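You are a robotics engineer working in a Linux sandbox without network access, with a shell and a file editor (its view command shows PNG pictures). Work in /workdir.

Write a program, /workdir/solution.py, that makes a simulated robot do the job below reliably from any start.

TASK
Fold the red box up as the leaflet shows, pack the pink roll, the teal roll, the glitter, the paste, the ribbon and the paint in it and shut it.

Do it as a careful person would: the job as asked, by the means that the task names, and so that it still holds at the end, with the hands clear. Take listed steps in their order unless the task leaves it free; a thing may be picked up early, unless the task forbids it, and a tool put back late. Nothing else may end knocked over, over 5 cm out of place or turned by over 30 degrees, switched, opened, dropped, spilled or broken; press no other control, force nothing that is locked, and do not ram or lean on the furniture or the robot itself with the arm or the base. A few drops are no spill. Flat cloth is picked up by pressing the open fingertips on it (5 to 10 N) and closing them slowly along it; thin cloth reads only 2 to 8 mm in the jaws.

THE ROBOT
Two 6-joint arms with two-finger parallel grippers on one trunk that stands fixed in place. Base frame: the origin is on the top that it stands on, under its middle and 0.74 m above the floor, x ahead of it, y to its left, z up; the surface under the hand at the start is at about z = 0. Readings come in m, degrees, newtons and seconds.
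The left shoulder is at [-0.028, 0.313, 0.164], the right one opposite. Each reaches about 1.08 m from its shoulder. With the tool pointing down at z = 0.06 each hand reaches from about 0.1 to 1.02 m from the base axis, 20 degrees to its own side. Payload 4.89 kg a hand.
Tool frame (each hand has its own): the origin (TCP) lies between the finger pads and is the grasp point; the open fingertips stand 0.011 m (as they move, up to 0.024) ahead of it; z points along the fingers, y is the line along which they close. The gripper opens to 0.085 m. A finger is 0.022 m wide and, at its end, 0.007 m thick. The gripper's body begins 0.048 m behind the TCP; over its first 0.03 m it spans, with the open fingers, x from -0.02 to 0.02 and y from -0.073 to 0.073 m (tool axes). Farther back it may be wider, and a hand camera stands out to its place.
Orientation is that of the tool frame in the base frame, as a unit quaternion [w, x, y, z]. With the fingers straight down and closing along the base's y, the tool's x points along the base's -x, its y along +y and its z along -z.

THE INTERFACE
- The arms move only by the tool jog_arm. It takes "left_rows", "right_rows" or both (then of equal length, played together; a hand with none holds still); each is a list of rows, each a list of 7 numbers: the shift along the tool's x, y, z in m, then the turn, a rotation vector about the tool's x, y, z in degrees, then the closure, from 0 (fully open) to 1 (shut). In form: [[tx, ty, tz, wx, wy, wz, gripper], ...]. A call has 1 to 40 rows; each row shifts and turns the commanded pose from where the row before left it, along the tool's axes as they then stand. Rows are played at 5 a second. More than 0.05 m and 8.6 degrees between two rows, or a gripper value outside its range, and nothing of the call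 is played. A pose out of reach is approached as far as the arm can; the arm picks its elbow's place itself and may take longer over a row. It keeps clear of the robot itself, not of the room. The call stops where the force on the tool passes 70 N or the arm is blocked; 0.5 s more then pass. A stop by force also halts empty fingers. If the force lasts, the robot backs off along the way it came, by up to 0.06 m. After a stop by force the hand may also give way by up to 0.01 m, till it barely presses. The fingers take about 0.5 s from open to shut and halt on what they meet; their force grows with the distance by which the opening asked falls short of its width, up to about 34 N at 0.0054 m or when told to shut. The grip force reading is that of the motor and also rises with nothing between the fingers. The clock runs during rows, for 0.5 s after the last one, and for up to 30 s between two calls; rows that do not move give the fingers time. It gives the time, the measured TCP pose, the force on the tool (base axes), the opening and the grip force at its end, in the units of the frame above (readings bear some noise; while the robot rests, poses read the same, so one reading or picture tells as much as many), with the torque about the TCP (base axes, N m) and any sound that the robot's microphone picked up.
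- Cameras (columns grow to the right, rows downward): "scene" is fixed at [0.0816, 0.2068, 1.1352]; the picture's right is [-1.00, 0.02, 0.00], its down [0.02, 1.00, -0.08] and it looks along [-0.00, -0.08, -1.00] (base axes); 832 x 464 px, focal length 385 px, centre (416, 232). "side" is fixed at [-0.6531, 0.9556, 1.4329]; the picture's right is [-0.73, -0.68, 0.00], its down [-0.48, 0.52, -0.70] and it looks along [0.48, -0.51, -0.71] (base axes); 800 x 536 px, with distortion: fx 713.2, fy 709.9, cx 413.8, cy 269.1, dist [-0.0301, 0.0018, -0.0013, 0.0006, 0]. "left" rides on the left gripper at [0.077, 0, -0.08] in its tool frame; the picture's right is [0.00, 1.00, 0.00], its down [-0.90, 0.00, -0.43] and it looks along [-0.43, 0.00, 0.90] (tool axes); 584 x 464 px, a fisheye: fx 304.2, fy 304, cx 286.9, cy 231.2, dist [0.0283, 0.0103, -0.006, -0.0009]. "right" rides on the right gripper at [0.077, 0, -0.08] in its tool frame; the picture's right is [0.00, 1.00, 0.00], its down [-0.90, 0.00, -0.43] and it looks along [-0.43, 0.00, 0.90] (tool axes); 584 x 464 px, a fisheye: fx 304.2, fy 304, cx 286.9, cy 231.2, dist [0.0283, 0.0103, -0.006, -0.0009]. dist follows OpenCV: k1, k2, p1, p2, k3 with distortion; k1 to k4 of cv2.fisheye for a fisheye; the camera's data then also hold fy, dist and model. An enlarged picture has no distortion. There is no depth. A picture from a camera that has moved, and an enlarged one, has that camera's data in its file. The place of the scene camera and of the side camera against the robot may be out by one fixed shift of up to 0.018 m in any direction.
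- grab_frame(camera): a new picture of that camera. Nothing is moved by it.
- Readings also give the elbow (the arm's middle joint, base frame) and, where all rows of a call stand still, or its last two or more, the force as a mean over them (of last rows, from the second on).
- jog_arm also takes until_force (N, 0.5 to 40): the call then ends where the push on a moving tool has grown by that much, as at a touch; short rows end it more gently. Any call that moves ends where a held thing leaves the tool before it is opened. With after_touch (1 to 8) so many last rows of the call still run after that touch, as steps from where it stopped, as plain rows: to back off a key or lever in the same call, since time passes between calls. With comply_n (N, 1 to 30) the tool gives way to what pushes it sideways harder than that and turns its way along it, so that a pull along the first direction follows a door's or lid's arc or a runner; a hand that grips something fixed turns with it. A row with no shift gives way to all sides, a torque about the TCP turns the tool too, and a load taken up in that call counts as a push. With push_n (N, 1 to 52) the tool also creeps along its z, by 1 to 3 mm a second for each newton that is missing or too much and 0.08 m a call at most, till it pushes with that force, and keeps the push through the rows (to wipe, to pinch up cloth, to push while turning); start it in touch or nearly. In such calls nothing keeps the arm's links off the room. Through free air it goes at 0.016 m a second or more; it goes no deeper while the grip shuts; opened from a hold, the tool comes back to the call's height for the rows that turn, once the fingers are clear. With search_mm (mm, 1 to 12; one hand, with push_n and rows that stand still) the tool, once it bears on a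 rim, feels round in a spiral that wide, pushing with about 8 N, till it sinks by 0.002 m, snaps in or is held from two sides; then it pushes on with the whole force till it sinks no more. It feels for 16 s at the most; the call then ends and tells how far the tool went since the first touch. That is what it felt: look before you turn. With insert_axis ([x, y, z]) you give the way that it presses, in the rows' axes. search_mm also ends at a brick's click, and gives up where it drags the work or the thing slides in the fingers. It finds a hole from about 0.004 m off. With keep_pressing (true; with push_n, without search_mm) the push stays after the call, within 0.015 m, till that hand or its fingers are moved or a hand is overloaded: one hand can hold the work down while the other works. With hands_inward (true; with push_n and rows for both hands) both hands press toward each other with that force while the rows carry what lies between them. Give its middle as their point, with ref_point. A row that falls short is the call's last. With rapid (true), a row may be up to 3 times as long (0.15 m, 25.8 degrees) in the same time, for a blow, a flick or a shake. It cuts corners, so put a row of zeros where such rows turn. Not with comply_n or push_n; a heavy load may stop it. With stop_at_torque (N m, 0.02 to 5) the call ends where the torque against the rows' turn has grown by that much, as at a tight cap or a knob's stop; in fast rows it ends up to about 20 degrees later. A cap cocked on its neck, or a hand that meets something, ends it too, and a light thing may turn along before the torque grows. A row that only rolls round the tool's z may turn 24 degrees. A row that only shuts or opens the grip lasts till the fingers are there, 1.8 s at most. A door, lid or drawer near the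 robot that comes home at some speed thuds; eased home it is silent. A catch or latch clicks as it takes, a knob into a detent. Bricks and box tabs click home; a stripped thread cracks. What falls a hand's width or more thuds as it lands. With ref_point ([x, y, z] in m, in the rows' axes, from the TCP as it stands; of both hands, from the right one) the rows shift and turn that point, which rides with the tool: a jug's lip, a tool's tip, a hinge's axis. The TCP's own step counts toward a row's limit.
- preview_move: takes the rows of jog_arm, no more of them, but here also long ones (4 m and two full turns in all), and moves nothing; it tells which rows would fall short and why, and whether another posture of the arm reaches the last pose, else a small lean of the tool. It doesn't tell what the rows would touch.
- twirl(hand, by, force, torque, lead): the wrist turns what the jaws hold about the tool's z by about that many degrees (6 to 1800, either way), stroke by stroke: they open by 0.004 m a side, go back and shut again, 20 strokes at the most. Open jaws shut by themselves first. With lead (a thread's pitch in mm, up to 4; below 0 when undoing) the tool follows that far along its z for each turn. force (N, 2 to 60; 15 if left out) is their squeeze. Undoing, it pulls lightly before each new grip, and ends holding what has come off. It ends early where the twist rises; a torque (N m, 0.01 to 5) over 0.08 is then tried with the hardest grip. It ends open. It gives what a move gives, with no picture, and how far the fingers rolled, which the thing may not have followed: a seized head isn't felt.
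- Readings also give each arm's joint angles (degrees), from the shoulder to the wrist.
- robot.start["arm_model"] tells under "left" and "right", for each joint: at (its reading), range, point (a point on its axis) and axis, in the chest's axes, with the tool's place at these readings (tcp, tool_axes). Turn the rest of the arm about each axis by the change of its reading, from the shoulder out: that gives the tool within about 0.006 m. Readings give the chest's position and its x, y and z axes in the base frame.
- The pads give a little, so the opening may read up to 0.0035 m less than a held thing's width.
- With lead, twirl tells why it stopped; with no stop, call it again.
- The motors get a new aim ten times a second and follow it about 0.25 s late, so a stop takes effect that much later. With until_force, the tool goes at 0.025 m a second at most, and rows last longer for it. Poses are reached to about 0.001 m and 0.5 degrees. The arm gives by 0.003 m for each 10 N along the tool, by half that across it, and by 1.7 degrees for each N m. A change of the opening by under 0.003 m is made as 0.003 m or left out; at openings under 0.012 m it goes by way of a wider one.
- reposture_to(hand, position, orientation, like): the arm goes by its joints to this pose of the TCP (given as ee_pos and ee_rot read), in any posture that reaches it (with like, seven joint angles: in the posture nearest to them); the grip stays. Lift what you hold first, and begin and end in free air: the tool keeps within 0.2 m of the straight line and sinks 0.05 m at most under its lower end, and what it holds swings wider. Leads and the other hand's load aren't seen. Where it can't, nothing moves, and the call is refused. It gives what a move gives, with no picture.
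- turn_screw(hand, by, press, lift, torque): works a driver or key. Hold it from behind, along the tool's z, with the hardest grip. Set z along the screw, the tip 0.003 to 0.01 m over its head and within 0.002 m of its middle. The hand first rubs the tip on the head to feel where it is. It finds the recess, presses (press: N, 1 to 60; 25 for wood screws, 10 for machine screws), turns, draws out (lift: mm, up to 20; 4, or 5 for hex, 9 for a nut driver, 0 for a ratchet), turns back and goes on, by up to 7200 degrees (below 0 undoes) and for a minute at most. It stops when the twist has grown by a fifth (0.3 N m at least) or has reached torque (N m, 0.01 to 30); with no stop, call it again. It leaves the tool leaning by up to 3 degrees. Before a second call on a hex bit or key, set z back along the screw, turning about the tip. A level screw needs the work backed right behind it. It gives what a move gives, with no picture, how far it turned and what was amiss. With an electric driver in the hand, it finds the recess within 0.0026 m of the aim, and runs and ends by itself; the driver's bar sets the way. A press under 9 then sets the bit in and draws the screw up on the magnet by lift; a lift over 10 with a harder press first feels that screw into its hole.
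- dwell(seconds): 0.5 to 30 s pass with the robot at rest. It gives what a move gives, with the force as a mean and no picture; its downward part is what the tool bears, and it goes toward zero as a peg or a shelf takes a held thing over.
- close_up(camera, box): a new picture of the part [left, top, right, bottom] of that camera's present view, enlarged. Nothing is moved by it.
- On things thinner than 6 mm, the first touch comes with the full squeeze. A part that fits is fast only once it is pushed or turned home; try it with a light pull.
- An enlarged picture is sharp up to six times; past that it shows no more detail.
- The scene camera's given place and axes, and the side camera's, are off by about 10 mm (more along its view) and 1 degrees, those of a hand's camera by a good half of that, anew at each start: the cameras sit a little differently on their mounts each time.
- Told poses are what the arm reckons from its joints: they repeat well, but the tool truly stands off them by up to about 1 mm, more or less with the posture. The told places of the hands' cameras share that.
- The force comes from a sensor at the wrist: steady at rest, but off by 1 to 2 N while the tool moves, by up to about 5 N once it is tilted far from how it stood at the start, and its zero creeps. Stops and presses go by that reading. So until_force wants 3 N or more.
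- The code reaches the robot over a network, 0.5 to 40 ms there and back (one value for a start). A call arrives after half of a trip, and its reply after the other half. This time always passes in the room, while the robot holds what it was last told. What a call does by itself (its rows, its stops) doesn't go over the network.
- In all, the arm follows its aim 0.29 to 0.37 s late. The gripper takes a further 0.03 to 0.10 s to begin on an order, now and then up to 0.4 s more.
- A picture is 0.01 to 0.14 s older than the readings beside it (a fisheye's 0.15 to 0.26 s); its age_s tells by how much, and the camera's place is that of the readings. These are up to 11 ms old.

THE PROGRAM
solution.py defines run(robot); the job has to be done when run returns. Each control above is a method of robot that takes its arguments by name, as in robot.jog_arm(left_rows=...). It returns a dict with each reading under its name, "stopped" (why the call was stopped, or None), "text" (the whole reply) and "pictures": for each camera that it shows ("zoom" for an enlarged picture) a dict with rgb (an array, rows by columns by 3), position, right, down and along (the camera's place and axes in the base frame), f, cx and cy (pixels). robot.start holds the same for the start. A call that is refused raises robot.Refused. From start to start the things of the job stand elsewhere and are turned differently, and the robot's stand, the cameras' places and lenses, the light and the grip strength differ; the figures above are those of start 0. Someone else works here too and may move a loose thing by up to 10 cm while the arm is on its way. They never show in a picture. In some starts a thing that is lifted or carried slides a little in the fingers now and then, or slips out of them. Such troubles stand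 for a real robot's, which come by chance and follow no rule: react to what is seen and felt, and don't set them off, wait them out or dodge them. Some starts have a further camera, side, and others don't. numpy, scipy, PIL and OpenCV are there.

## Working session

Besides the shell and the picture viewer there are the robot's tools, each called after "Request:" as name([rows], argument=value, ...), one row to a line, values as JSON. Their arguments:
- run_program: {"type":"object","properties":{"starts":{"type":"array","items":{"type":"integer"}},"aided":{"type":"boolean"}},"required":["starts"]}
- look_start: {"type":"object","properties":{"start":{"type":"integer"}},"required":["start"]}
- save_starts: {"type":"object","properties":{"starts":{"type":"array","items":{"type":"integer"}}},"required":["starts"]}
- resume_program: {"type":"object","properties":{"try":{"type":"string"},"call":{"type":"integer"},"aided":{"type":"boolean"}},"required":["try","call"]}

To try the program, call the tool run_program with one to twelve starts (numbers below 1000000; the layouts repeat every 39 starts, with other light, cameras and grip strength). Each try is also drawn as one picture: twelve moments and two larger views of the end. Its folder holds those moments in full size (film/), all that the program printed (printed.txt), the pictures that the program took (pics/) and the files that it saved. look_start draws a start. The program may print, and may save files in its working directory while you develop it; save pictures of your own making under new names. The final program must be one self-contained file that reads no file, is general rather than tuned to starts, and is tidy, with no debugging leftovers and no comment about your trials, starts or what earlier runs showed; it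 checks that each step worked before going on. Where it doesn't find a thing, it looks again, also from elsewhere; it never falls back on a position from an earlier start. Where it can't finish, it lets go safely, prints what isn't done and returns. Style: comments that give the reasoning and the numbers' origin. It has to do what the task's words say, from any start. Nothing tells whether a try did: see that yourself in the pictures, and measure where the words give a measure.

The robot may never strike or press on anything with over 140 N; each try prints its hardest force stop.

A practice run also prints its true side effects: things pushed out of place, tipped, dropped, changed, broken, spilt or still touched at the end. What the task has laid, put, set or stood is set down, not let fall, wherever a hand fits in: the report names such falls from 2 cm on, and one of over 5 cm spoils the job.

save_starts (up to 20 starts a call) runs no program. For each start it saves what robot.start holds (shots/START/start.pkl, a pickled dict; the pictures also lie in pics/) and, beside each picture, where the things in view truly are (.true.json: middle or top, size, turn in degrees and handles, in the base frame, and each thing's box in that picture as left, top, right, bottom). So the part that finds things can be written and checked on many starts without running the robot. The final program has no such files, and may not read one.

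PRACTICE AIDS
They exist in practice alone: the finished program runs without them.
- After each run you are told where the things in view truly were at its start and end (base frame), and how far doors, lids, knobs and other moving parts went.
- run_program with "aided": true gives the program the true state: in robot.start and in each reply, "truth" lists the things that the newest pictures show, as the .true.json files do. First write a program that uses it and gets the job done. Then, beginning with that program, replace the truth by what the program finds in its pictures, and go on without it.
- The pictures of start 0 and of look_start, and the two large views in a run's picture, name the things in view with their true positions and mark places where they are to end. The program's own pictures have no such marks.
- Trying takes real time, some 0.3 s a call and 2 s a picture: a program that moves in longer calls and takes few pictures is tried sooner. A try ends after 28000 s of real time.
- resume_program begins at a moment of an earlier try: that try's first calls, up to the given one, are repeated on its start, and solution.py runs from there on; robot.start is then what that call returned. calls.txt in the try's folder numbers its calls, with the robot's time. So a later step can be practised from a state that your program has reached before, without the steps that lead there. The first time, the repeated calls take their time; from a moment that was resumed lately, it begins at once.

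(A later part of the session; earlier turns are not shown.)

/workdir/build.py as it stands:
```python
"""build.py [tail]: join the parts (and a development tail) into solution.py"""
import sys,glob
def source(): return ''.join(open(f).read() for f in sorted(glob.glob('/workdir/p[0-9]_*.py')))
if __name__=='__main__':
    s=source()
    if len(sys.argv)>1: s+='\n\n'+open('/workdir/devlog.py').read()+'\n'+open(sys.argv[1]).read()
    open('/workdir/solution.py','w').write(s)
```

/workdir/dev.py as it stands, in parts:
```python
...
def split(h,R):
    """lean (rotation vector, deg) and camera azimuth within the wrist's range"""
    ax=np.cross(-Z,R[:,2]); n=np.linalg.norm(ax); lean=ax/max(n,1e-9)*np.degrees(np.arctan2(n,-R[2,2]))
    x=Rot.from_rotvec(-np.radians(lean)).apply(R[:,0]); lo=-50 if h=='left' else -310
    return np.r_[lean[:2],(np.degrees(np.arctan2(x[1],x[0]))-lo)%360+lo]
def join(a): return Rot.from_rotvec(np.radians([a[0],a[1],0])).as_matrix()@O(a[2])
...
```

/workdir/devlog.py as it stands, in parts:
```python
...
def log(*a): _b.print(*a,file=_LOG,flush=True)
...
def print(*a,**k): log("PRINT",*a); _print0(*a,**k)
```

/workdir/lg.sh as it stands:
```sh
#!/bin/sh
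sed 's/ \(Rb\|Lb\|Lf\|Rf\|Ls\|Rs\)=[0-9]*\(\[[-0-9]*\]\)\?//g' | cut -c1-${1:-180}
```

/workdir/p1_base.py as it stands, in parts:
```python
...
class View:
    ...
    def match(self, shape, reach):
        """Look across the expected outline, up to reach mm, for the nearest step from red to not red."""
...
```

```bash
cd /workdir && sed -n '228,253p' runs/054_start55/log.txt | ./lg.sh 200; ls runs/054_start55/film; cat /tmp/ov.py; grep -n "^25[5-9]" runs/054_start55/calls.txt | cut -c1-200
```

```text
   FIND ribbon 0.99 (210.0 -161.5 8.0 0.0) true ['(211.0 -162.0 17.0)']
   FIND paint 0.88 None true ['(194.0 -236.0 17.0)']
#225 500s pack:1272 l(-22.6 -231.1 14.0) F(-0.3 -0.0 0.4) w60.7 | r(227.1 -52.8 299.0) F(0.7 -0.1 0.2) w0.0  
#226 501s pack:1273 l(-22.6 -231.1 10.0) F(-0.3 -0.2 0.5) w40.1 | r(227.1 -52.8 299.0) F(0.4 -0.0 0.4) w0.0  
#227 506s pack:1277 l(42.0 30.3 78.8) F(-0.3 -0.7 -0.4) w40.1 | r(227.1 -52.8 299.0) F(0.4 -0.1 0.7) w0.0  
  #229 LOOK pack:1279 ok 156 0.00 262.4 62.5 -8.0 [263 62 -8] F=90 T=81[78] I=99[101] B=40[38] Lid=-1[0] Fl=54[56] Rw=81[85] Lw=87[86]
#230 510s pack:1282 l(42.4 29.8 79.7) F(-0.6 0.1 -0.5) w46.8 | r(227.3 -52.1 299.0) F(0.5 0.1 0.7) w0.0  
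#231 511s inspect:1220 l(50.0 -1.4 115.9) F(-0.6 0.4 -0.6) w70.8 | r(227.3 -52.1 299.0) F(0.4 -0.0 0.4) w0.0  
   FIND ribbon 0.96 (310.9 86.0 3.0 0.0) true ['(311.0 86.0 12.0)']
   FIND pink roll 0.99 (271.9 116.3 3.0 0.0) true ['(273.0 117.0 12.0)', '(256.0 9.0 12.0)']
   FIND teal roll 1.00 (255.9 8.3 3.0 0.0) true ['(273.0 117.0 12.0)', '(256.0 9.0 12.0)']
   FIND glitter 1.00 (233.3 96.8 3.0 0.0) true ['(234.0 97.0 13.0)']
   FIND paste 1.00 (226.6 40.2 3.0 0.0) true ['(227.0 41.0 13.0)']
#233 515s pack:1261 l(-32.2 -304.7 91.7) F(-0.0 0.8 -0.7) w66.7 | r(227.4 -52.3 299.0) F(0.6 -0.1 0.4) w0.0  
#234 516s pack:1265 l(-31.6 -305.1 44.1) F(0.1 0.3 -0.2) w66.7 | r(227.3 -52.2 299.0) F(0.6 -0.2 0.6) w0.0  
   FIND paint 0.91 (182.5 -233.0 8.0 76.0) true ['(194.0 -236.0 17.0)']
#236 520s pack:1272 l(-40.4 -304.2 16.1) F(-0.3 0.3 -0.2) w66.7 | r(227.3 -52.2 299.0) F(0.5 -0.2 0.3) w0.0  
#237 522s pack:1273 l(-39.6 -304.3 11.8) F(-0.2 0.1 -0.2) w46.3 | r(227.3 -52.2 299.0) F(0.7 -0.1 0.4) w0.0  
#238 526s pack:1277 l(44.6 -27.7 81.4) F(-0.3 0.1 -0.7) w46.3 | r(227.3 -52.1 299.0) F(0.5 -0.1 0.4) w0.0  
  #240 LOOK pack:1279 ok 141 0.00 262.3 63.3 -7.9 [263 62 -8] F=90 T=81[78] I=99[101] B=39[38] Lid=1[0] Fl=54[56] Rw=81[85] Lw=87[86]
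#241 530s pack:1282 l(45.2 -28.0 82.5) F(-0.4 0.5 -1.3) w52.8 | r(227.5 -53.0 299.0) F(0.5 -0.0 0.3) w0.0  
#242 532s inspect:1220 l(50.2 -0.6 115.4) F(-0.5 -0.6 -0.5) w70.1 | r(227.6 -53.0 299.0) F(0.5 -0.0 0.2) w0.0  
   FIND paint 0.87 (314.9 24.9 3.0 80.0) true ['(316.0 25.0 12.0)']
   FIND pink roll 0.99 (279.4 113.4 3.0 0.0) true ['(281.0 113.0 12.0)', '(262.0 6.0 12.0)']
   FIND teal roll 1.00 (260.9 5.5 3.0 0.0) true ['(281.0 113.0 12.0)', '(262.0 6.0 12.0)']
   FIND glitter 1.00 (240.0 94.5 3.0 0.0) true ['(241.0 95.0 13.0)']
00_0s.png
01_29s.png
02_61s.png
03_92s.png
04_119s.png
05_153s.png
06_215s.png
07_273s.png
08_343s.png
09_431s.png
10_532s.png
11_635s.png
import sys,os,time; sys.path.insert(0,'/workdir'); os.chdir('/workdir')
import build,pickle,glob,json
from PIL import Image
exec(build.source())
def load(f):
    j=json.load(open(f[:-4]+'.json')); j=j.get('camera',j); j['rgb']=np.array(Image.open(f).convert('RGB')); return j
def state(run,n):
    s,c,aim=pickle.load(open('runs/%s/state_%d.pkl'%(run,n),'rb')); cams={}
    for h in HANDS:
        cams[h]=Camera.__new__(Camera); cams[h].gain,cams[h].mount=c[h]
    return s,cams,aim
def viewof(run,n,hand,cams): return View(load('runs/%s/pics/%03d_%s.png'%(run,n,hand)),cams[hand])
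def overlay(v,shape,clash=True):
    im=np.ascontiguousarray(v.lens['rgb'][...,::-1]).copy(); im=cv2.resize(im,None,fx=1.5,fy=1.5)
    fr=frames(shape)
    for p in v.project(place(fr,EDGE_OF,EDGE_AT)): cv2.circle(im,(int(p[0]*1.5),int(p[1]*1.5)),1,(0,255,0),-1)
    if clash:
        eye=v.eye(); points=np.vstack([place(fr,EDGE_OF,EDGE_AT+side*EDGE_OUT) for side in (-7,7)]); points=points[v.inside(v.project(points))]
        red,light=(v.sample(i,v.project(points)) for i in (v.red,v.light))
        card=np.isfinite(first_hit(fr,eye,points,-1,-3))&(light>90); bare=np.isinf(first_hit(fr,eye,points,-1,4))&(light>90)
        for m,c in (((red<0.15*light)&card&(light>200),(255,0,0)),((red>0.35*light)&bare,(0,255,255))):
            for p in v.project(points[m]): cv2.circle(im,(int(p[0]*1.5),int(p[1]*1.5)),3,c,-1)
    return im
def picno(run,call):
    """file of the picture taken in that call (as counted in calls.txt)"""
    grabs=[int(l.split()[0]) for l in open('runs/%s/calls.txt'%run) if 'grab_frame' in l]
    files=sorted(glob.glob('runs/%s/pics/*.png'%run)); files=[f for f in files if not os.path.basename(f).startswith('000')]
    assert len(files)==len(grabs),(len(files),len(grabs))
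    return files[min(range(len(grabs)),key=lambda i:abs(grabs[i]-call))]
def cams_of(run):
    n=max(int(f.split('_')[-1][:-4]) for f in glob.glob('runs/%s/state_*.pkl'%run)); return state(run,n)[1]
255:255 568.4 s grab_frame
256:256 571.5 s jog_arm
257:257 578.6 s jog_arm
258:258 582.2 s jog_arm
259:259 584.9 s jog_arm
```

```bash
cd /workdir && sed -n '100,135p;176,212p' runs/054_start53/log.txt | ./lg.sh 210
```

```text
#116 244s press:704 l(-66.5 12.0 24.8) F(-1.6 2.2 11.0) w9.2 | r(-66.6 -56.3 59.9) F(-1.2 -5.1 30.1) w0.0  
#117 246s roll_front:887 l(-66.5 12.1 24.8) F(1.1 -0.7 -0.5) w9.2 | r(-66.7 -56.2 59.9) F(-1.1 -4.2 30.2) w0.0  
#118 247s roll_front:889 l(-66.5 12.1 24.8) F(0.5 1.7 -0.1) w9.2 | r(-66.5 -56.2 59.7) F(-2.4 -6.2 40.0) w0.0  
#119 249s roll_front:890 l(-67.2 12.0 69.8) F(-0.3 0.4 -0.3) w24.9 | r(-66.5 -56.2 58.5) F(-2.0 -5.6 38.4) w0.0  
#120 251s roll_front:891 l(-67.2 12.1 106.5) F(0.3 -0.4 -0.6) w24.9 | r(-67.6 -57.1 110.1) F(-0.4 0.2 0.5) w0.0  
  #122 LOOK roll_front:894 ok 251 0.00 280.6 47.0 -10.7 [281 48 -11] F=56[52] T=18[37] I=60[70]
#123 258s roll_front:862 l(-148.6 12.4 177.1) F(0.5 -0.1 -0.2) w0.0 | r(35.0 23.9 113.3) F(-0.6 -0.9 0.6) w0.0  
  #125 LOOK roll_front:862 ok 258 0.03 279.7 49.4 -11.0 [281 48 -11] F=56 T=18[37] I=60[70]
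#126 262s press:697 l(-148.6 12.1 72.2) F(-0.2 -0.4 0.6) w0.0 | r(35.1 24.2 6.6) F(-3.9 -4.1 17.6) w0.0  
#127 263s press:704 l(-148.6 12.1 72.2) F(-0.3 -0.2 0.5) w0.0 | r(35.3 24.3 6.5) F(-5.2 -5.3 24.0) w0.0  
#128 269s roll_front:867 l(-34.9 12.1 56.7) F(1.3 1.4 6.5) w0.0 | r(35.5 24.6 6.5) F(-4.7 -4.4 23.8) w0.0  
#129 273s roll_front:873 l(-55.6 12.5 62.2) F(0.2 0.0 -0.2) w0.0 | r(35.5 24.8 6.5) F(-4.0 -4.1 23.8) w0.0  
#130 279s roll_front:874 l(-64.0 11.6 43.7) F(-22.2 5.9 55.8) w38.1 | r(38.3 25.0 6.6) F(2.6 -2.8 21.0) w0.0  
#131 282s roll_front:878 l(-73.3 11.6 37.5) F(-23.0 1.5 35.4) w36.1 | r(38.7 24.9 6.7) F(3.7 -3.0 21.1) w0.0  
PRINT trying again: the front wall is not in the fingers
#132 285s draw_back:645 l(-78.0 11.2 41.7) F(-0.4 -0.1 0.2) w50.4 | r(38.8 25.3 6.5) F(4.4 -2.2 21.1) w0.0  
PRINT trying again: an arm was stopped: it fell short
#133 288s draw_back:645 l(-64.8 12.6 110.8) F(0.0 -0.1 -0.4) w64.4 | r(52.4 24.9 109.8) F(-0.2 -0.4 0.2) w0.0  
#134 294s survey:612 l(7.0 -28.9 217.9) F(-0.0 0.1 0.1) w85.0 | r(223.9 -271.6 207.8) F(-0.6 -0.3 -0.1) w0.0  
  #135 LOOK survey:615 ok 208 0.01 283.9 47.1 -10.3 [285 48 -10] F=41[39] T=72[84] I=61[-7]
#136 302s roll_front:862 l(-138.5 13.6 165.0) F(0.7 0.2 -0.2) w0.0 | r(31.8 23.7 103.1) F(-0.0 -0.3 0.4) w0.0  
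  #138 LOOK roll_front:862 ok 246 0.02 283.0 49.0 -10.5 [285 48 -10] F=42 T=72[84] I=61[-7]
#139 306s press:697 l(-139.2 14.2 60.2) F(0.5 0.5 0.1) w0.0 | r(31.4 23.4 6.4) F(-9.1 -9.7 48.0) w0.0  
#140 307s press:704 l(-139.2 14.2 60.2) F(0.4 0.5 0.1) w0.0 | r(31.5 23.5 6.5) F(-7.3 -7.2 37.0) w0.0  
#141 308s press:704 l(-139.2 14.2 60.2) F(0.4 0.4 0.2) w0.0 | r(31.6 23.7 6.6) F(-4.8 -4.9 25.9) w0.0  
#142 314s roll_front:867 l(-29.3 12.6 52.1) F(-16.3 1.1 31.1) w0.0 | r(32.3 23.7 6.5) F(-2.4 -4.0 24.7) w0.0  
#143 318s roll_front:873 l(-44.2 12.6 52.7) F(5.1 -0.3 6.6) w0.0 | r(32.4 23.8 6.5) F(-3.1 -4.5 25.5) w0.0  
#144 324s roll_front:874 l(-53.1 13.5 14.4) F(-11.5 -0.7 11.0) w29.1 | r(33.8 24.6 6.4) F(0.8 -3.1 23.9) w0.0  
#145 328s roll_front:878 l(-60.1 13.2 14.3) F(-6.6 0.1 5.0) w13.7 | r(34.9 24.6 6.4) F(3.0 -2.7 23.2) w0.0  
#146 332s roll_front:885 l(-57.7 13.0 14.2) F(0.7 0.5 0.9) w9.2 | r(-69.8 -57.0 73.1) F(-0.4 0.3 1.4) w0.0  
#147 335s press:697 l(-57.4 12.7 14.0) F(-3.0 4.0 15.3) w9.2 | r(-69.3 -56.7 51.0) F(-3.3 -1.5 20.7) w0.0  
#148 336s press:704 l(-57.4 12.7 13.9) F(-0.3 1.4 15.2) w9.2 | r(-69.4 -56.7 50.9) F(-3.5 -4.8 30.6) w0.0  
#149 338s roll_front:887 l(-57.4 12.8 13.7) F(0.7 0.8 0.2) w9.2 | r(-69.1 -56.5 50.7) F(-3.0 -4.5 31.4) w0.0  
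#150 340s roll_front:889 l(-57.5 12.9 13.6) F(0.6 1.1 -0.2) w9.2 | r(-68.9 -56.4 50.6) F(-3.8 -5.4 40.4) w0.0 heard: click, click 
#151 341s roll_front:890 l(-57.9 13.3 57.9) F(0.5 -0.0 -0.6) w24.4 | r(-68.7 -56.4 50.3) F(-2.6 -5.5 39.7) w0.0  
#152 343s roll_front:891 l(-58.4 13.5 94.4) F(0.0 -0.2 -0.9) w24.4 | r(-70.2 -56.7 100.7) F(-0.3 -0.3 0.2) w0.0  
   FIND pink roll 1.00 (64.5 -144.0 8.0 0.0) true ['(64.0 -144.0 17.0)', '(65.0 -220.0 17.0)']
   FIND ribbon 0.94 (208.0 -143.0 8.0 0.0) true ['(208.0 -143.0 17.0)']
   FIND glitter 1.00 (136.5 -144.0 8.0 0.0) true ['(136.0 -143.0 18.0)']
   FIND paste 1.00 (137.0 -220.0 8.0 0.0) true ['(137.0 -219.0 18.0)']
   FIND paint 0.92 (208.5 -218.5 8.0 91.0) true ['(209.0 -219.0 17.0)']
   FIND teal roll 1.00 (65.0 -220.0 8.0 0.0) true ['(64.0 -144.0 17.0)', '(65.0 -220.0 17.0)']
#200 475s pack:1261 l(-157.2 -229.0 81.2) F(0.0 -0.1 0.7) w62.4 | r(227.9 -51.7 289.0) F(-0.8 -0.9 -1.2) w0.0  
#201 477s pack:1265 l(-158.0 -230.2 34.4) F(0.2 -0.5 0.8) w62.4 | r(227.9 -51.7 289.0) F(-0.4 -0.6 -1.2) w0.0  
   FIND pink roll 1.00 (64.5 -144.0 8.0 0.0) true ['(64.0 -144.0 17.0)', '(65.0 -220.0 17.0)']
   FIND ribbon 0.27 None true ['(208.0 -143.0 17.0)']
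   FIND glitter 0.50 None true ['(136.0 -143.0 18.0)']
   FIND paste 0.03 None true ['(137.0 -219.0 18.0)']
   FIND paint 0.12 None true ['(209.0 -219.0 17.0)']
   FIND teal roll 0.79 None true ['(64.0 -144.0 17.0)', '(65.0 -220.0 17.0)']
#203 480s pack:1272 l(-157.6 -230.0 11.3) F(0.4 0.1 2.0) w62.4 | r(227.9 -51.7 289.0) F(-0.5 -0.6 -1.3) w0.0  STOP stopped in row 13 (left hand): the force on the tool changed by as much as was asked; the comma
PRINT trying again: an arm was stopped: stopped in row 13 (left hand): the force on the tool changed by as much as was asked; the commanded pose now lies on the row's line, as far along as the tool got
#204 484s draw_back:645 l(-151.7 -236.6 126.9) F(0.2 -0.1 0.2) w76.4 | r(227.9 -51.7 289.1) F(-0.6 -0.6 -1.0) w0.0  
#205 489s survey:612 l(14.4 -40.0 228.8) F(0.3 -0.4 0.2) w85.0 | r(230.9 -292.3 216.1) F(-0.4 -0.1 0.0) w0.0  
  #206 LOOK survey:615 ok 149 0.00 268.8 54.7 -8.1 [269 54 -8] F=90[89] T=81[88] I=99[91] B=37 Lid=-1[-1] Fl=55[56] Rw=85[85] Lw=83
#207 494s seek:1211 l(-74.4 -105.7 254.2) F(0.8 -0.2 0.0) w85.0 | r(221.3 -45.1 298.8) F(-0.5 -0.4 -0.9) w0.0  
   FIND pink roll 1.00 (64.5 -144.0 8.0 0.0) true ['(64.0 -144.0 17.0)', '(65.0 -220.0 17.0)']
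#209 499s pack:1261 l(-174.5 -225.1 91.4) F(0.4 -0.0 0.6) w62.4 | r(221.2 -45.3 298.8) F(-0.3 -0.6 -0.9) w0.0  
#210 501s pack:1265 l(-174.3 -225.1 44.8) F(0.3 -0.2 0.9) w62.4 | r(221.2 -45.2 298.9) F(-0.6 -0.2 -0.9) w0.0  
   FIND ribbon 0.27 None true ['(208.0 -143.0 17.0)']
   FIND glitter 0.32 None true ['(137.0 -143.0 18.0)']
   FIND paste 0.06 None true ['(137.0 -219.0 18.0)']
   FIND paint 0.10 None true ['(209.0 -219.0 17.0)']
   FIND teal roll 0.99 (64.5 -220.0 8.0 0.0) true ['(64.0 -144.0 17.0)', '(65.0 -220.0 17.0)']
   FIND pink roll 1.00 (64.0 -144.0 8.0 0.0) true ['(64.0 -144.0 17.0)', '(65.0 -220.0 17.0)']
#212 504s pack:1272 l(-175.4 -224.4 17.3) F(-0.1 -0.3 0.5) w62.4 | r(221.2 -45.2 298.9) F(-0.3 -0.2 -1.1) w0.0  
#213 506s pack:1273 l(-175.9 -223.8 13.4) F(0.1 0.1 0.7) w41.7 | r(221.2 -45.2 298.8) F(-0.3 -0.5 -1.2) w0.0  
#214 511s pack:1277 l(1.6 59.0 82.0) F(0.3 -0.4 0.6) w41.7 | r(221.3 -45.2 298.8) F(-0.4 -0.2 -0.8) w0.0  
  #216 LOOK pack:1279 ok 207 0.00 268.3 52.4 -8.0 [269 54 -8] F=90[89] T=81[88] I=99[91] B=39[38] Lid=-2[-1] Fl=55[56] Rw=85[85] Lw=84
#217 518s pack:1286 l(-176.2 -220.8 89.0) F(0.3 -0.3 0.1) w49.3 | r(221.3 -43.4 298.8) F(-0.1 -0.3 -0.9) w0.0  
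PRINT trying again: the box has moved or the pink roll is lost
#218 520s draw_back:645 l(-170.4 -228.5 136.3) F(0.1 -0.4 -0.4) w63.3 | r(221.3 -43.4 298.8) F(-0.2 -0.3 -0.8) w0.0  
#219 525s survey:612 l(6.1 -30.3 228.6) F(0.2 -0.7 -0.1) w85.0 | r(223.2 -283.8 216.3) F(-0.7 0.0 0.1) w0.0  
```

```bash
cd /workdir && cat > /tmp/rf.py <<'E'
import re,sys,glob
for run in sorted(sum([glob.glob('/workdir/runs/%s_start*'%r) for r in sys.argv[1:]],[])):
    L=open(run+'/log.txt').read().split('\n')
    idx=[i for i,l in enumerate(L) if 'roll_front' in l or 'raise_front' in l]
    if not idx: continue
    seg=L[idx[0]:idx[-1]+1]
    print('==',run.split('/')[-1])
    out=[]
    prevlook=[l for l in L[:idx[0]+3] if 'LOOK' in l][-1]
    print('   ',' '.join(re.findall(r'(?:Ls|Rs|Lf|Rf)=-?\d+(?:\[-?\d+\])?',prevlook)))
    for l in seg:
        m=re.match(r'#\d+ \d+s (\w+):(\d+) l\((\S+) (\S+) (\S+)\) F\((\S+) (\S+) (\S+)\) w(\S+) \| r\((\S+) (\S+) (\S+)\) F\((\S+) (\S+) (\S+)\) w\S+(.*)',l)
        if m and m[1]=='roll_front':
            out.append('%s:%s,%s F%.0f,%.0f w%.0f%s%s'%(m[2][-2:],m[3],m[5],float(m[6]),float(m[8]),float(m[9]),' R%.0f'%float(m[15]) if abs(float(m[10])+67)<8 else '',' CLICK%d'%m[16].count('click') if 'click' in m[16] else ''))
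        elif 'LOOK' in l and 'roll_front' in l:
            t=' '.join(re.findall(r'\b(?:F|T|I|Ls|Rs|Lf|Rf)=-?\d+(?:\[-?\d+\])?',l))
            if len(out)>2: print('   ',' | '.join(out[1:-2])); print('      ->',t)
            out=[]
        elif 'PRINT' in l:
            print('   ',' | '.join(out[1:])); out=[]; print('      !!',l[20:70])
E
python3 /tmp/rf.py 054 | cut -c1-260
```

```text
== 054_start46
    Ls=79[81] Rs=82[82] Rf=80 Lf=80[78]
    73:-56.1,63.8 F1,3 w0 | 74:-58.9,31.4 F-0,18 w31 | 78:-66.8,26.2 F2,-0 w9 | 85:-67.4,26.2 F-0,-0 w9 R1 | 87:-67.1,25.9 F-0,0 w9 R31 | 89:-67.1,25.8 F0,0 w9 R39
      -> Ls=81[80] Rs=81[82] Rf=80[81] Lf=80[80] F=51[52] T=72[37] I=59[70]
    
      !! the inner wall is not under the finger
    
      !! the inner wall is not under the finger
    73:-56.5,64.7 F0,-0 w0 | 74:-55.0,44.4 F1,46 w33
      !! an arm was stopped: it fell short
    73:-51.8,53.7 F-2,12 w0
      !! an arm was stopped: stopped in row 8 (left hand): 
    73:-59.2,61.5 F-0,0 w0 | 74:-62.0,24.3 F0,2 w29 | 78:-66.8,23.4 F11,0 w9 | 85:-69.6,25.3 F-0,-0 w9 R1 | 87:-69.6,22.8 F0,-0 w9 R30 | 89:-69.7,22.8 F-0,0 w10 R38 CLICK2
      -> Ls=90[89] Rs=88[89] Rf=90[90] Lf=90[90] F=91[89] T=81[87] I=99[92]
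== 054_start47
    Ls=79[81] Rs=80[81] Rf=80 Lf=80[78]
    73:-56.3,61.9 F0,4 w0 | 74:-58.7,25.5 F3,4 w30 | 78:-66.6,24.0 F5,-1 w10 | 85:-68.4,23.8 F0,-1 w9 R-0 | 87:-67.9,22.0 F0,-1 w9 R30 | 89:-67.8,21.9 F0,-0 w10 R40
      -> Ls=89[89] Rs=89[89] Rf=90[90] Lf=90[90] F=92[89] T=81[87] I=99[92]
== 054_start48
    Ls=80[82] Rs=79[81] Rf=80 Lf=80[79]
    73:-57.1,62.1 F0,4 w0 | 74:-60.7,24.3 F4,-1 w29 | 78:-68.1,23.0 F4,-1 w9 | 85:-68.5,24.9 F-0,-1 w9 R-1 | 87:-68.9,22.6 F0,-0 w10 R28 CLICK2
      -> Ls=89[89] Rs=88[89] Rf=90[90] Lf=90[90] F=90[90] T=81[81] I=99[98]
== 054_start49
    Ls=80[82] Rs=80[81] Rf=84 Lf=80[78]
    73:-56.5,62.8 F1,4 w0 | 74:-60.2,24.9 F3,2 w29 | 78:-68.3,23.7 F4,-2 w9 | 85:-68.9,25.6 F0,1 w9 R1 | 87:-68.5,23.7 F1,1 w9 R26 | 89:-68.5,23.5 F2,1 w10 R35 CLICK2
      -> Ls=88[89] Rs=88[89] Rf=90[90] Lf=90[90] F=90[90] T=81[82] I=99[97]
== 054_start50
    Ls=80[82] Rs=80[80] Rf=80 Lf=80[78]
    73:-56.5,62.6 F0,3 w0 | 74:-60.5,24.7 F3,3 w28 | 78:-67.9,23.5 F5,-3 w12 | 85:-69.3,24.8 F0,-0 w9 R0 | 87:-69.0,22.9 F-1,-0 w10 R22 | 89:-69.1,22.9 F-1,-1 w10 R31 CLICK2
      -> Ls=89[89] Rs=88[89] Rf=90[90] Lf=90[90] F=91[89] T=81[86] I=99[93]
== 054_start51
    Ls=79[81] Rs=80[82] Rf=80 Lf=84[76]
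    
      !! the inner wall is not under the finger
    73:-57.1,61.7 F0,2 w0 | 74:-59.7,25.4 F2,4 w28 | 78:-65.9,23.9 F7,-2 w11 | 85:-68.3,24.7 F-0,0 w9 R0 | 87:-67.6,23.1 F-1,1 w9 R26 | 89:-67.5,23.1 F-0,0 w10 R37
      -> Ls=87[89] Rs=88[89] Rf=90[90] Lf=90[90] F=91[90] T=81[82] I=99[97]
== 054_start52
    Ls=80[82] Rs=80[81] Rf=84 Lf=80[79]
    73:-54.6,62.6 F-0,4 w0 | 74:-59.9,24.1 F5,1 w28 | 78:-67.6,23.3 F7,-2 w9 | 85:-69.1,25.4 F-1,0 w9 R1 | 87:-69.1,23.2 F0,0 w9 R29 | 89:-69.1,23.2 F0,0 w9 R40
      -> Ls=82[82] Rs=80[81] Rf=84[81] Lf=80[81] F=55[52] T=24[37] I=60[72]
    73:-58.0,62.3 F-0,0 w0 | 74:-57.9,35.1 F2,23 w47 | 78:-60.9,35.0 F21,12 w47
      !! the front wall is not in the fingers
    73:-58.9,61.5 F-0,0 w0 | 74:-62.1,24.9 F1,3 w29 | 78:-67.1,24.0 F10,-1 w9 | 85:-69.9,25.2 F0,0 w9 R1 | 87:-69.8,23.0 F-2,1 w10 R23 | 89:-69.8,23.0 F-2,1 w10 R31 CLICK2
      -> Ls=89[89] Rs=88[89] Rf=90[90] Lf=90[90] F=91[90] T=81[85] I=99[95]
== 054_start53
    Ls=80[82] Rs=80[80] Rf=80 Lf=80[78]
    73:-55.6,62.2 F1,2 w0 | 74:-57.4,31.9 F2,21 w30 | 78:-65.4,25.3 F4,0 w9 | 85:-66.7,25.0 F1,0 w9 R1 | 87:-66.5,24.8 F1,-0 w9 R30 | 89:-66.5,24.8 F0,-0 w9 R40
      -> Ls=80[82] Rs=81[80] Rf=80[80] Lf=80[81] F=56[52] T=18[37] I=60[70]
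    73:-55.6,62.2 F0,-0 w0 | 74:-64.0,43.7 F-22,56 w38 | 78:-73.3,37.5 F-23,35 w36
      !! the front wall is not in the fingers
    
      !! an arm was stopped: it fell short
    73:-44.2,52.7 F5,7 w0 | 74:-53.1,14.4 F-12,11 w29 | 78:-60.1,14.3 F-7,5 w14 | 85:-57.7,14.2 F1,1 w9 R1 | 87:-57.4,13.7 F1,0 w9 R31 | 89:-57.5,13.6 F1,-0 w9 R40 CLICK2
      -> Ls=89[89] Rs=88[89] Rf=90[90] Lf=90[90] F=91[89] T=81[85] I=99[94]
== 054_start54
    Ls=79[81] Rs=80[81] Rf=80 Lf=80[78]
    73:-56.8,63.7 F0,3 w0 | 74:-59.8,25.8 F4,3 w28 | 78:-67.9,23.9 F5,-3 w9 | 85:-68.3,24.9 F-0,-0 w9 R1 | 87:-68.6,24.0 F0,0 w9 R26 | 89:-68.6,23.8 F1,-2 w10 R34 CLICK2
      -> Ls=88[89] Rs=88[89] Rf=90[90] Lf=90[90] F=92[90] T=81[82] I=99[97]
== 054_start55
    Ls=79[81] Rs=79[81] Rf=80 Lf=80[78]
    73:-55.8,62.9 F0,3 w0 | 74:-57.5,28.3 F2,10 w33 | 78:-66.8,25.1 F0,-0 w10 | 85:-67.2,25.0 F0,-0 w9 R1 | 87:-67.1,24.5 F1,0 w10 R30 | 89:-67.1,24.5 F1,0 w10 R41 CLICK2
      -> Ls=89[89] Rs=88[89] Rf=90[90] Lf=90[90] F=92[90] T=81[82] I=99[97]
== 054_start56
    Ls=81[82] Rs=81[82] Rf=84 Lf=80[79]
    73:-56.1,61.8 F0,3 w0 | 74:-58.7,24.6 F3,3 w29 | 78:-66.8,23.4 F3,-1 w9 | 85:-67.5,24.3 F-0,-1 w9 R-0 | 87:-67.1,22.7 F0,-1 w9 R26 | 89:-67.1,22.7 F0,-1 w9 R33
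      -> Ls=89[89] Rs=88[89] Rf=90[90] Lf=90[90] F=90[89] T=81[85] I=99[94]
== 054_start57
    Ls=80[82] Rs=80[80] Rf=80 Lf=80[78]
    73:-56.6,61.8 F1,4 w0 | 74:-60.3,23.7 F5,0 w27 | 78:-67.9,23.1 F7,-1 w9 | 85:-69.1,24.7 F0,-1 w9 R1 | 87:-68.9,22.6 F1,0 w9 R28 | 89:-69.2,22.4 F-2,1 w10 R30 CLICK2
      -> Ls=89[89] Rs=88[89] Rf=90[90] Lf=90[90] F=91[90] T=81[83] I=99[96]
```

```bash
cd /workdir && sed -i "s/if m and m\[1\]=='roll_front':/if m and m[1]=='press' and 'click' in m[16]: out.append('pressCLICK')\n        elif m and m[1]=='roll_front':/; s/' | '.join(out\[1:-2\])/' | '.join(out[1:])/" /tmp/rf.py && sed -i "s/out\[1:\]/[o for o in out if not o.startswith('x')]/g" /tmp/rf.py && python3 /tmp/rf.py 051 052 | grep -v "^    Ls" | sed 's/Ls=[0-9]*\[\([0-9]*\)\] Rs=[0-9]*\[\([0-9]*\)\] Rf=[0-9]*\[\([0-9]*\)\] Lf=[0-9]*\[\([0-9]*\)\]/\1 \2 \3 \4/' | awk '/^==/{n=$2; buf=""; c=0; next} {buf=buf "\n" substr($0,1,215)} /->/{ if ($0 ~ /F=[0-9]*\[(89|90|88|91)\]/) { if (c>0) print n buf; } else c++ } /!!/{c++}'
```

```text
051_start22
    53:-38.1,63.5 F-9,28 w0 | 59:-56.2,63.6 F0,4 w0 | 60:-57.5,30.6 F4,15 w30 | 64:-68.2,24.3 F3,-2 w9 | 71:-68.6,25.2 F-0,0 w9 R0 | 73:-68.4,23.9 F0,0 w9 R34 | 75:-68.4,23.8 F0,0 w9 R42 | 76:-69.0,69.6 F0,-0 w25 R4
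      -> 81 81 80 81 F=55[52] T=24[37] I=76[70]
    53:-36.5,56.3 F1,7 w0 | 59:-57.7,61.8 F-0,0 w0 | 60:-61.7,24.8 F1,2 w27 | 64:-66.3,24.7 F9,-0 w9 | 71:-68.5,25.5 F1,-0 w9 R1 | 73:-68.3,24.1 F2,0 w10 R30 CLICK2 | 76:-68.9,70.1 F0,-1 w25 R30 | 77:-69.2,106.6 F-0
      -> 89 89 90 90 F=93[90] T=81[82] I=99[97]
051_start26
    53:-39.1,62.6 F-8,25 w0 | 59:-57.5,63.1 F1,3 w0 | 60:-60.7,24.8 F3,5 w28 | 64:-68.1,23.3 F6,-3 w9 | 71:-69.5,24.1 F0,0 w9 R1 | 73:-69.0,22.8 F1,1 w9 R30 | 75:-69.0,22.7 F1,1 w9 R41 | 76:-69.8,69.2 F0,-0 w25 R39 
      -> 82 80 80 81 F=54[52] T=30[37] I=67[70]
    53:-37.5,56.0 F2,9 w0 | 59:-58.4,61.3 F-0,-0 w0 | 60:-61.9,24.8 F1,2 w30 | 64:-67.8,24.2 F9,0 w9 | 71:-69.2,25.0 F-0,-0 w9 R1 | 73:-68.8,22.1 F-0,3 w10 R30 | 75:-68.7,22.0 F0,3 w10 R39 CLICK2 | 76:-69.5,69.9 F-0
      -> 89 89 90 90 F=91[89] T=81[89] I=99[90]
051_start27
    53:-38.3,63.0 F-9,25 w0 | 59:-57.0,63.7 F0,4 w0 | 60:-60.3,24.3 F4,5 w28 | 64:-68.2,22.6 F5,-6 w9 | 71:-68.9,24.6 F0,-0 w9 R1 | 73:-69.0,22.4 F0,0 w9 R28 | 75:-69.1,22.4 F1,0 w9 R36 | 76:-69.3,69.4 F0,-0 w25 R36
      -> 80 82 81 80 F=56[52] T=24[37] I=63[70]
    53:-36.4,56.4 F1,7 w0 | 59:-58.5,61.2 F1,0 w0 | 60:-61.7,24.0 F1,2 w30 | 64:-66.9,24.6 F9,0 w9 | 71:-69.2,24.9 F1,0 w9 R0 | 73:-68.9,23.9 F1,0 w9 R27 | 75:-68.9,23.9 F2,0 w10 R32 CLICK2 | 76:-69.0,69.6 F0,-0 w25
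      -> 89 89 90 90 F=91[89] T=81[87] I=99[92]
052_start29
    62:-38.7,62.8 F-9,27 w0 | 68:-57.4,62.7 F1,3 w0 | 69:-59.5,25.7 F2,4 w28 | 73:-66.5,24.5 F7,-5 w9 | 80:-68.6,24.9 F0,-1 w9 R0 | 82:-68.3,24.1 F0,-1 w9 R31 | 84:-68.3,24.1 F0,-0 w9 R39 | 85:-69.0,69.4 F-0,-1 w25 
      -> 82 81 80 81 F=55[52] T=24[37] I=62[70]
    62:-37.1,56.6 F0,6 w0 | 68:-58.1,62.4 F0,0 w0 | 69:-61.2,25.0 F1,2 w28 | 73:-66.2,24.3 F9,0 w9 | 80:-68.7,25.8 F-0,-0 w9 R0 | 82:-68.8,23.4 F1,1 w9 R29 | 84:-69.1,23.2 F-1,-0 w10 R31 CLICK2 | 85:-68.9,70.3 F-1,-
      -> 89 89 90 90 F=93[90] T=81[85] I=99[94]
052_start33
    62:-40.0,63.6 F-12,31 w0 | 68:-57.8,62.6 F2,4 w0 | 69:-60.8,24.3 F5,1 w29 | 73:-68.4,22.8 F7,-5 w9 | 80:-69.3,25.0 F1,-1 w9 R-0 | 82:-69.4,22.7 F1,-1 w9 R30 | 84:-69.5,22.7 F2,-1 w9 R41 | 85:-69.6,69.5 F1,-1 w25
      -> 82 81 80 81 F=54[52] T=30[37] I=74[70]
    62:-37.1,56.8 F2,9 w0 | 68:-59.0,61.5 F1,-1 w0 | 69:-62.1,24.6 F1,1 w28 | 73:-67.2,24.3 F12,-1 w9 | 80:-69.9,25.5 F1,-1 w9 R0 | 82:-69.4,24.0 F2,0 w9 R28 | 84:-69.6,23.9 F1,-0 w10 R34 CLICK2 | 85:-70.0,69.7 F1,-
      -> 89 89 90 90 F=91[89] T=81[89] I=99[91]
052_start34
    62:-39.3,62.3 F-16,32 w0 | 68:-55.8,61.4 F0,5 w0 | 69:-60.1,24.1 F5,1 w28 | 73:-67.7,23.0 F8,-2 w9 | 80:-68.8,24.5 F-0,1 w9 R-0 | 82:-68.5,22.9 F0,0 w9 R29 | 84:-68.5,22.9 F0,0 w9 R40 | 85:-69.6,69.0 F-0,-0 w25 
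      -> 82 82 81 81 F=55[53] T=18[37] I=61[70]
    62:-36.5,56.3 F2,8 w0 | 68:-57.8,61.4 F-0,0 w0 | 69:-61.5,24.8 F1,2 w29 | 73:-66.7,24.2 F9,0 w9 | 80:-68.7,25.0 F-0,-0 w9 R0 | 82:-68.4,23.9 F1,0 w9 R27 | 84:-68.4,23.8 F1,0 w10 R34 CLICK2 | 85:-69.2,70.2 F-0,-0
      -> 89 89 90 90 F=93[90] T=81[83] I=99[96]
052_start36
    62:-39.5,62.6 F-12,31 w0 | 68:-56.8,61.4 F2,4 w0 | 69:-59.5,24.7 F7,0 w28 | 73:-66.6,24.4 F7,-3 w9 | 80:-68.8,25.3 F0,-0 w9 R0 | 82:-68.5,24.2 F0,-0 w9 R29 | 84:-68.5,24.1 F1,-0 w9 R40 | 85:-68.9,69.7 F2,0 w25 R
      -> 82 81 81 82 F=57[53] T=18[37] I=60[70]
    62:-37.2,56.2 F1,6 w0 | 68:-58.7,62.7 F1,0 w0 | 69:-61.7,25.2 F2,2 w27 | 73:-66.6,24.9 F12,-0 w9 | 80:-69.5,25.7 F1,-0 w9 R0 | 82:-69.3,24.2 F2,-0 w9 R26 | 84:-69.3,24.1 F2,0 w10 R35 CLICK2 | 85:-69.5,70.4 F1,-0
      -> 89 89 90 90 F=93[89] T=81[88] I=99[91]
052_start45
    62:-38.0,62.1 F-10,23 w0 | 68:-56.1,63.0 F-1,4 w0 | 69:-57.2,32.8 F2,20 w29 | 73:-64.1,29.5 F5,10 w16
      !! the front wall is not in the fingers
    62:-34.6,56.8 F1,9 w0 | 68:-56.9,61.8 F-1,1 w0 | 69:-59.1,27.1 F2,8 w30 | 73:-67.6,25.3 F-0,0 w9 | 80:-67.5,25.3 F-1,1 w9 R1 | 82:-67.3,24.8 F-0,0 w9 R28 | 84:-67.2,24.8 F-0,0 w10 R36 CLICK2 | 85:-67.8,69.4 F-0,
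      -> 89 89 90 90 F=91[90] T=81[84] I=99[95]
```

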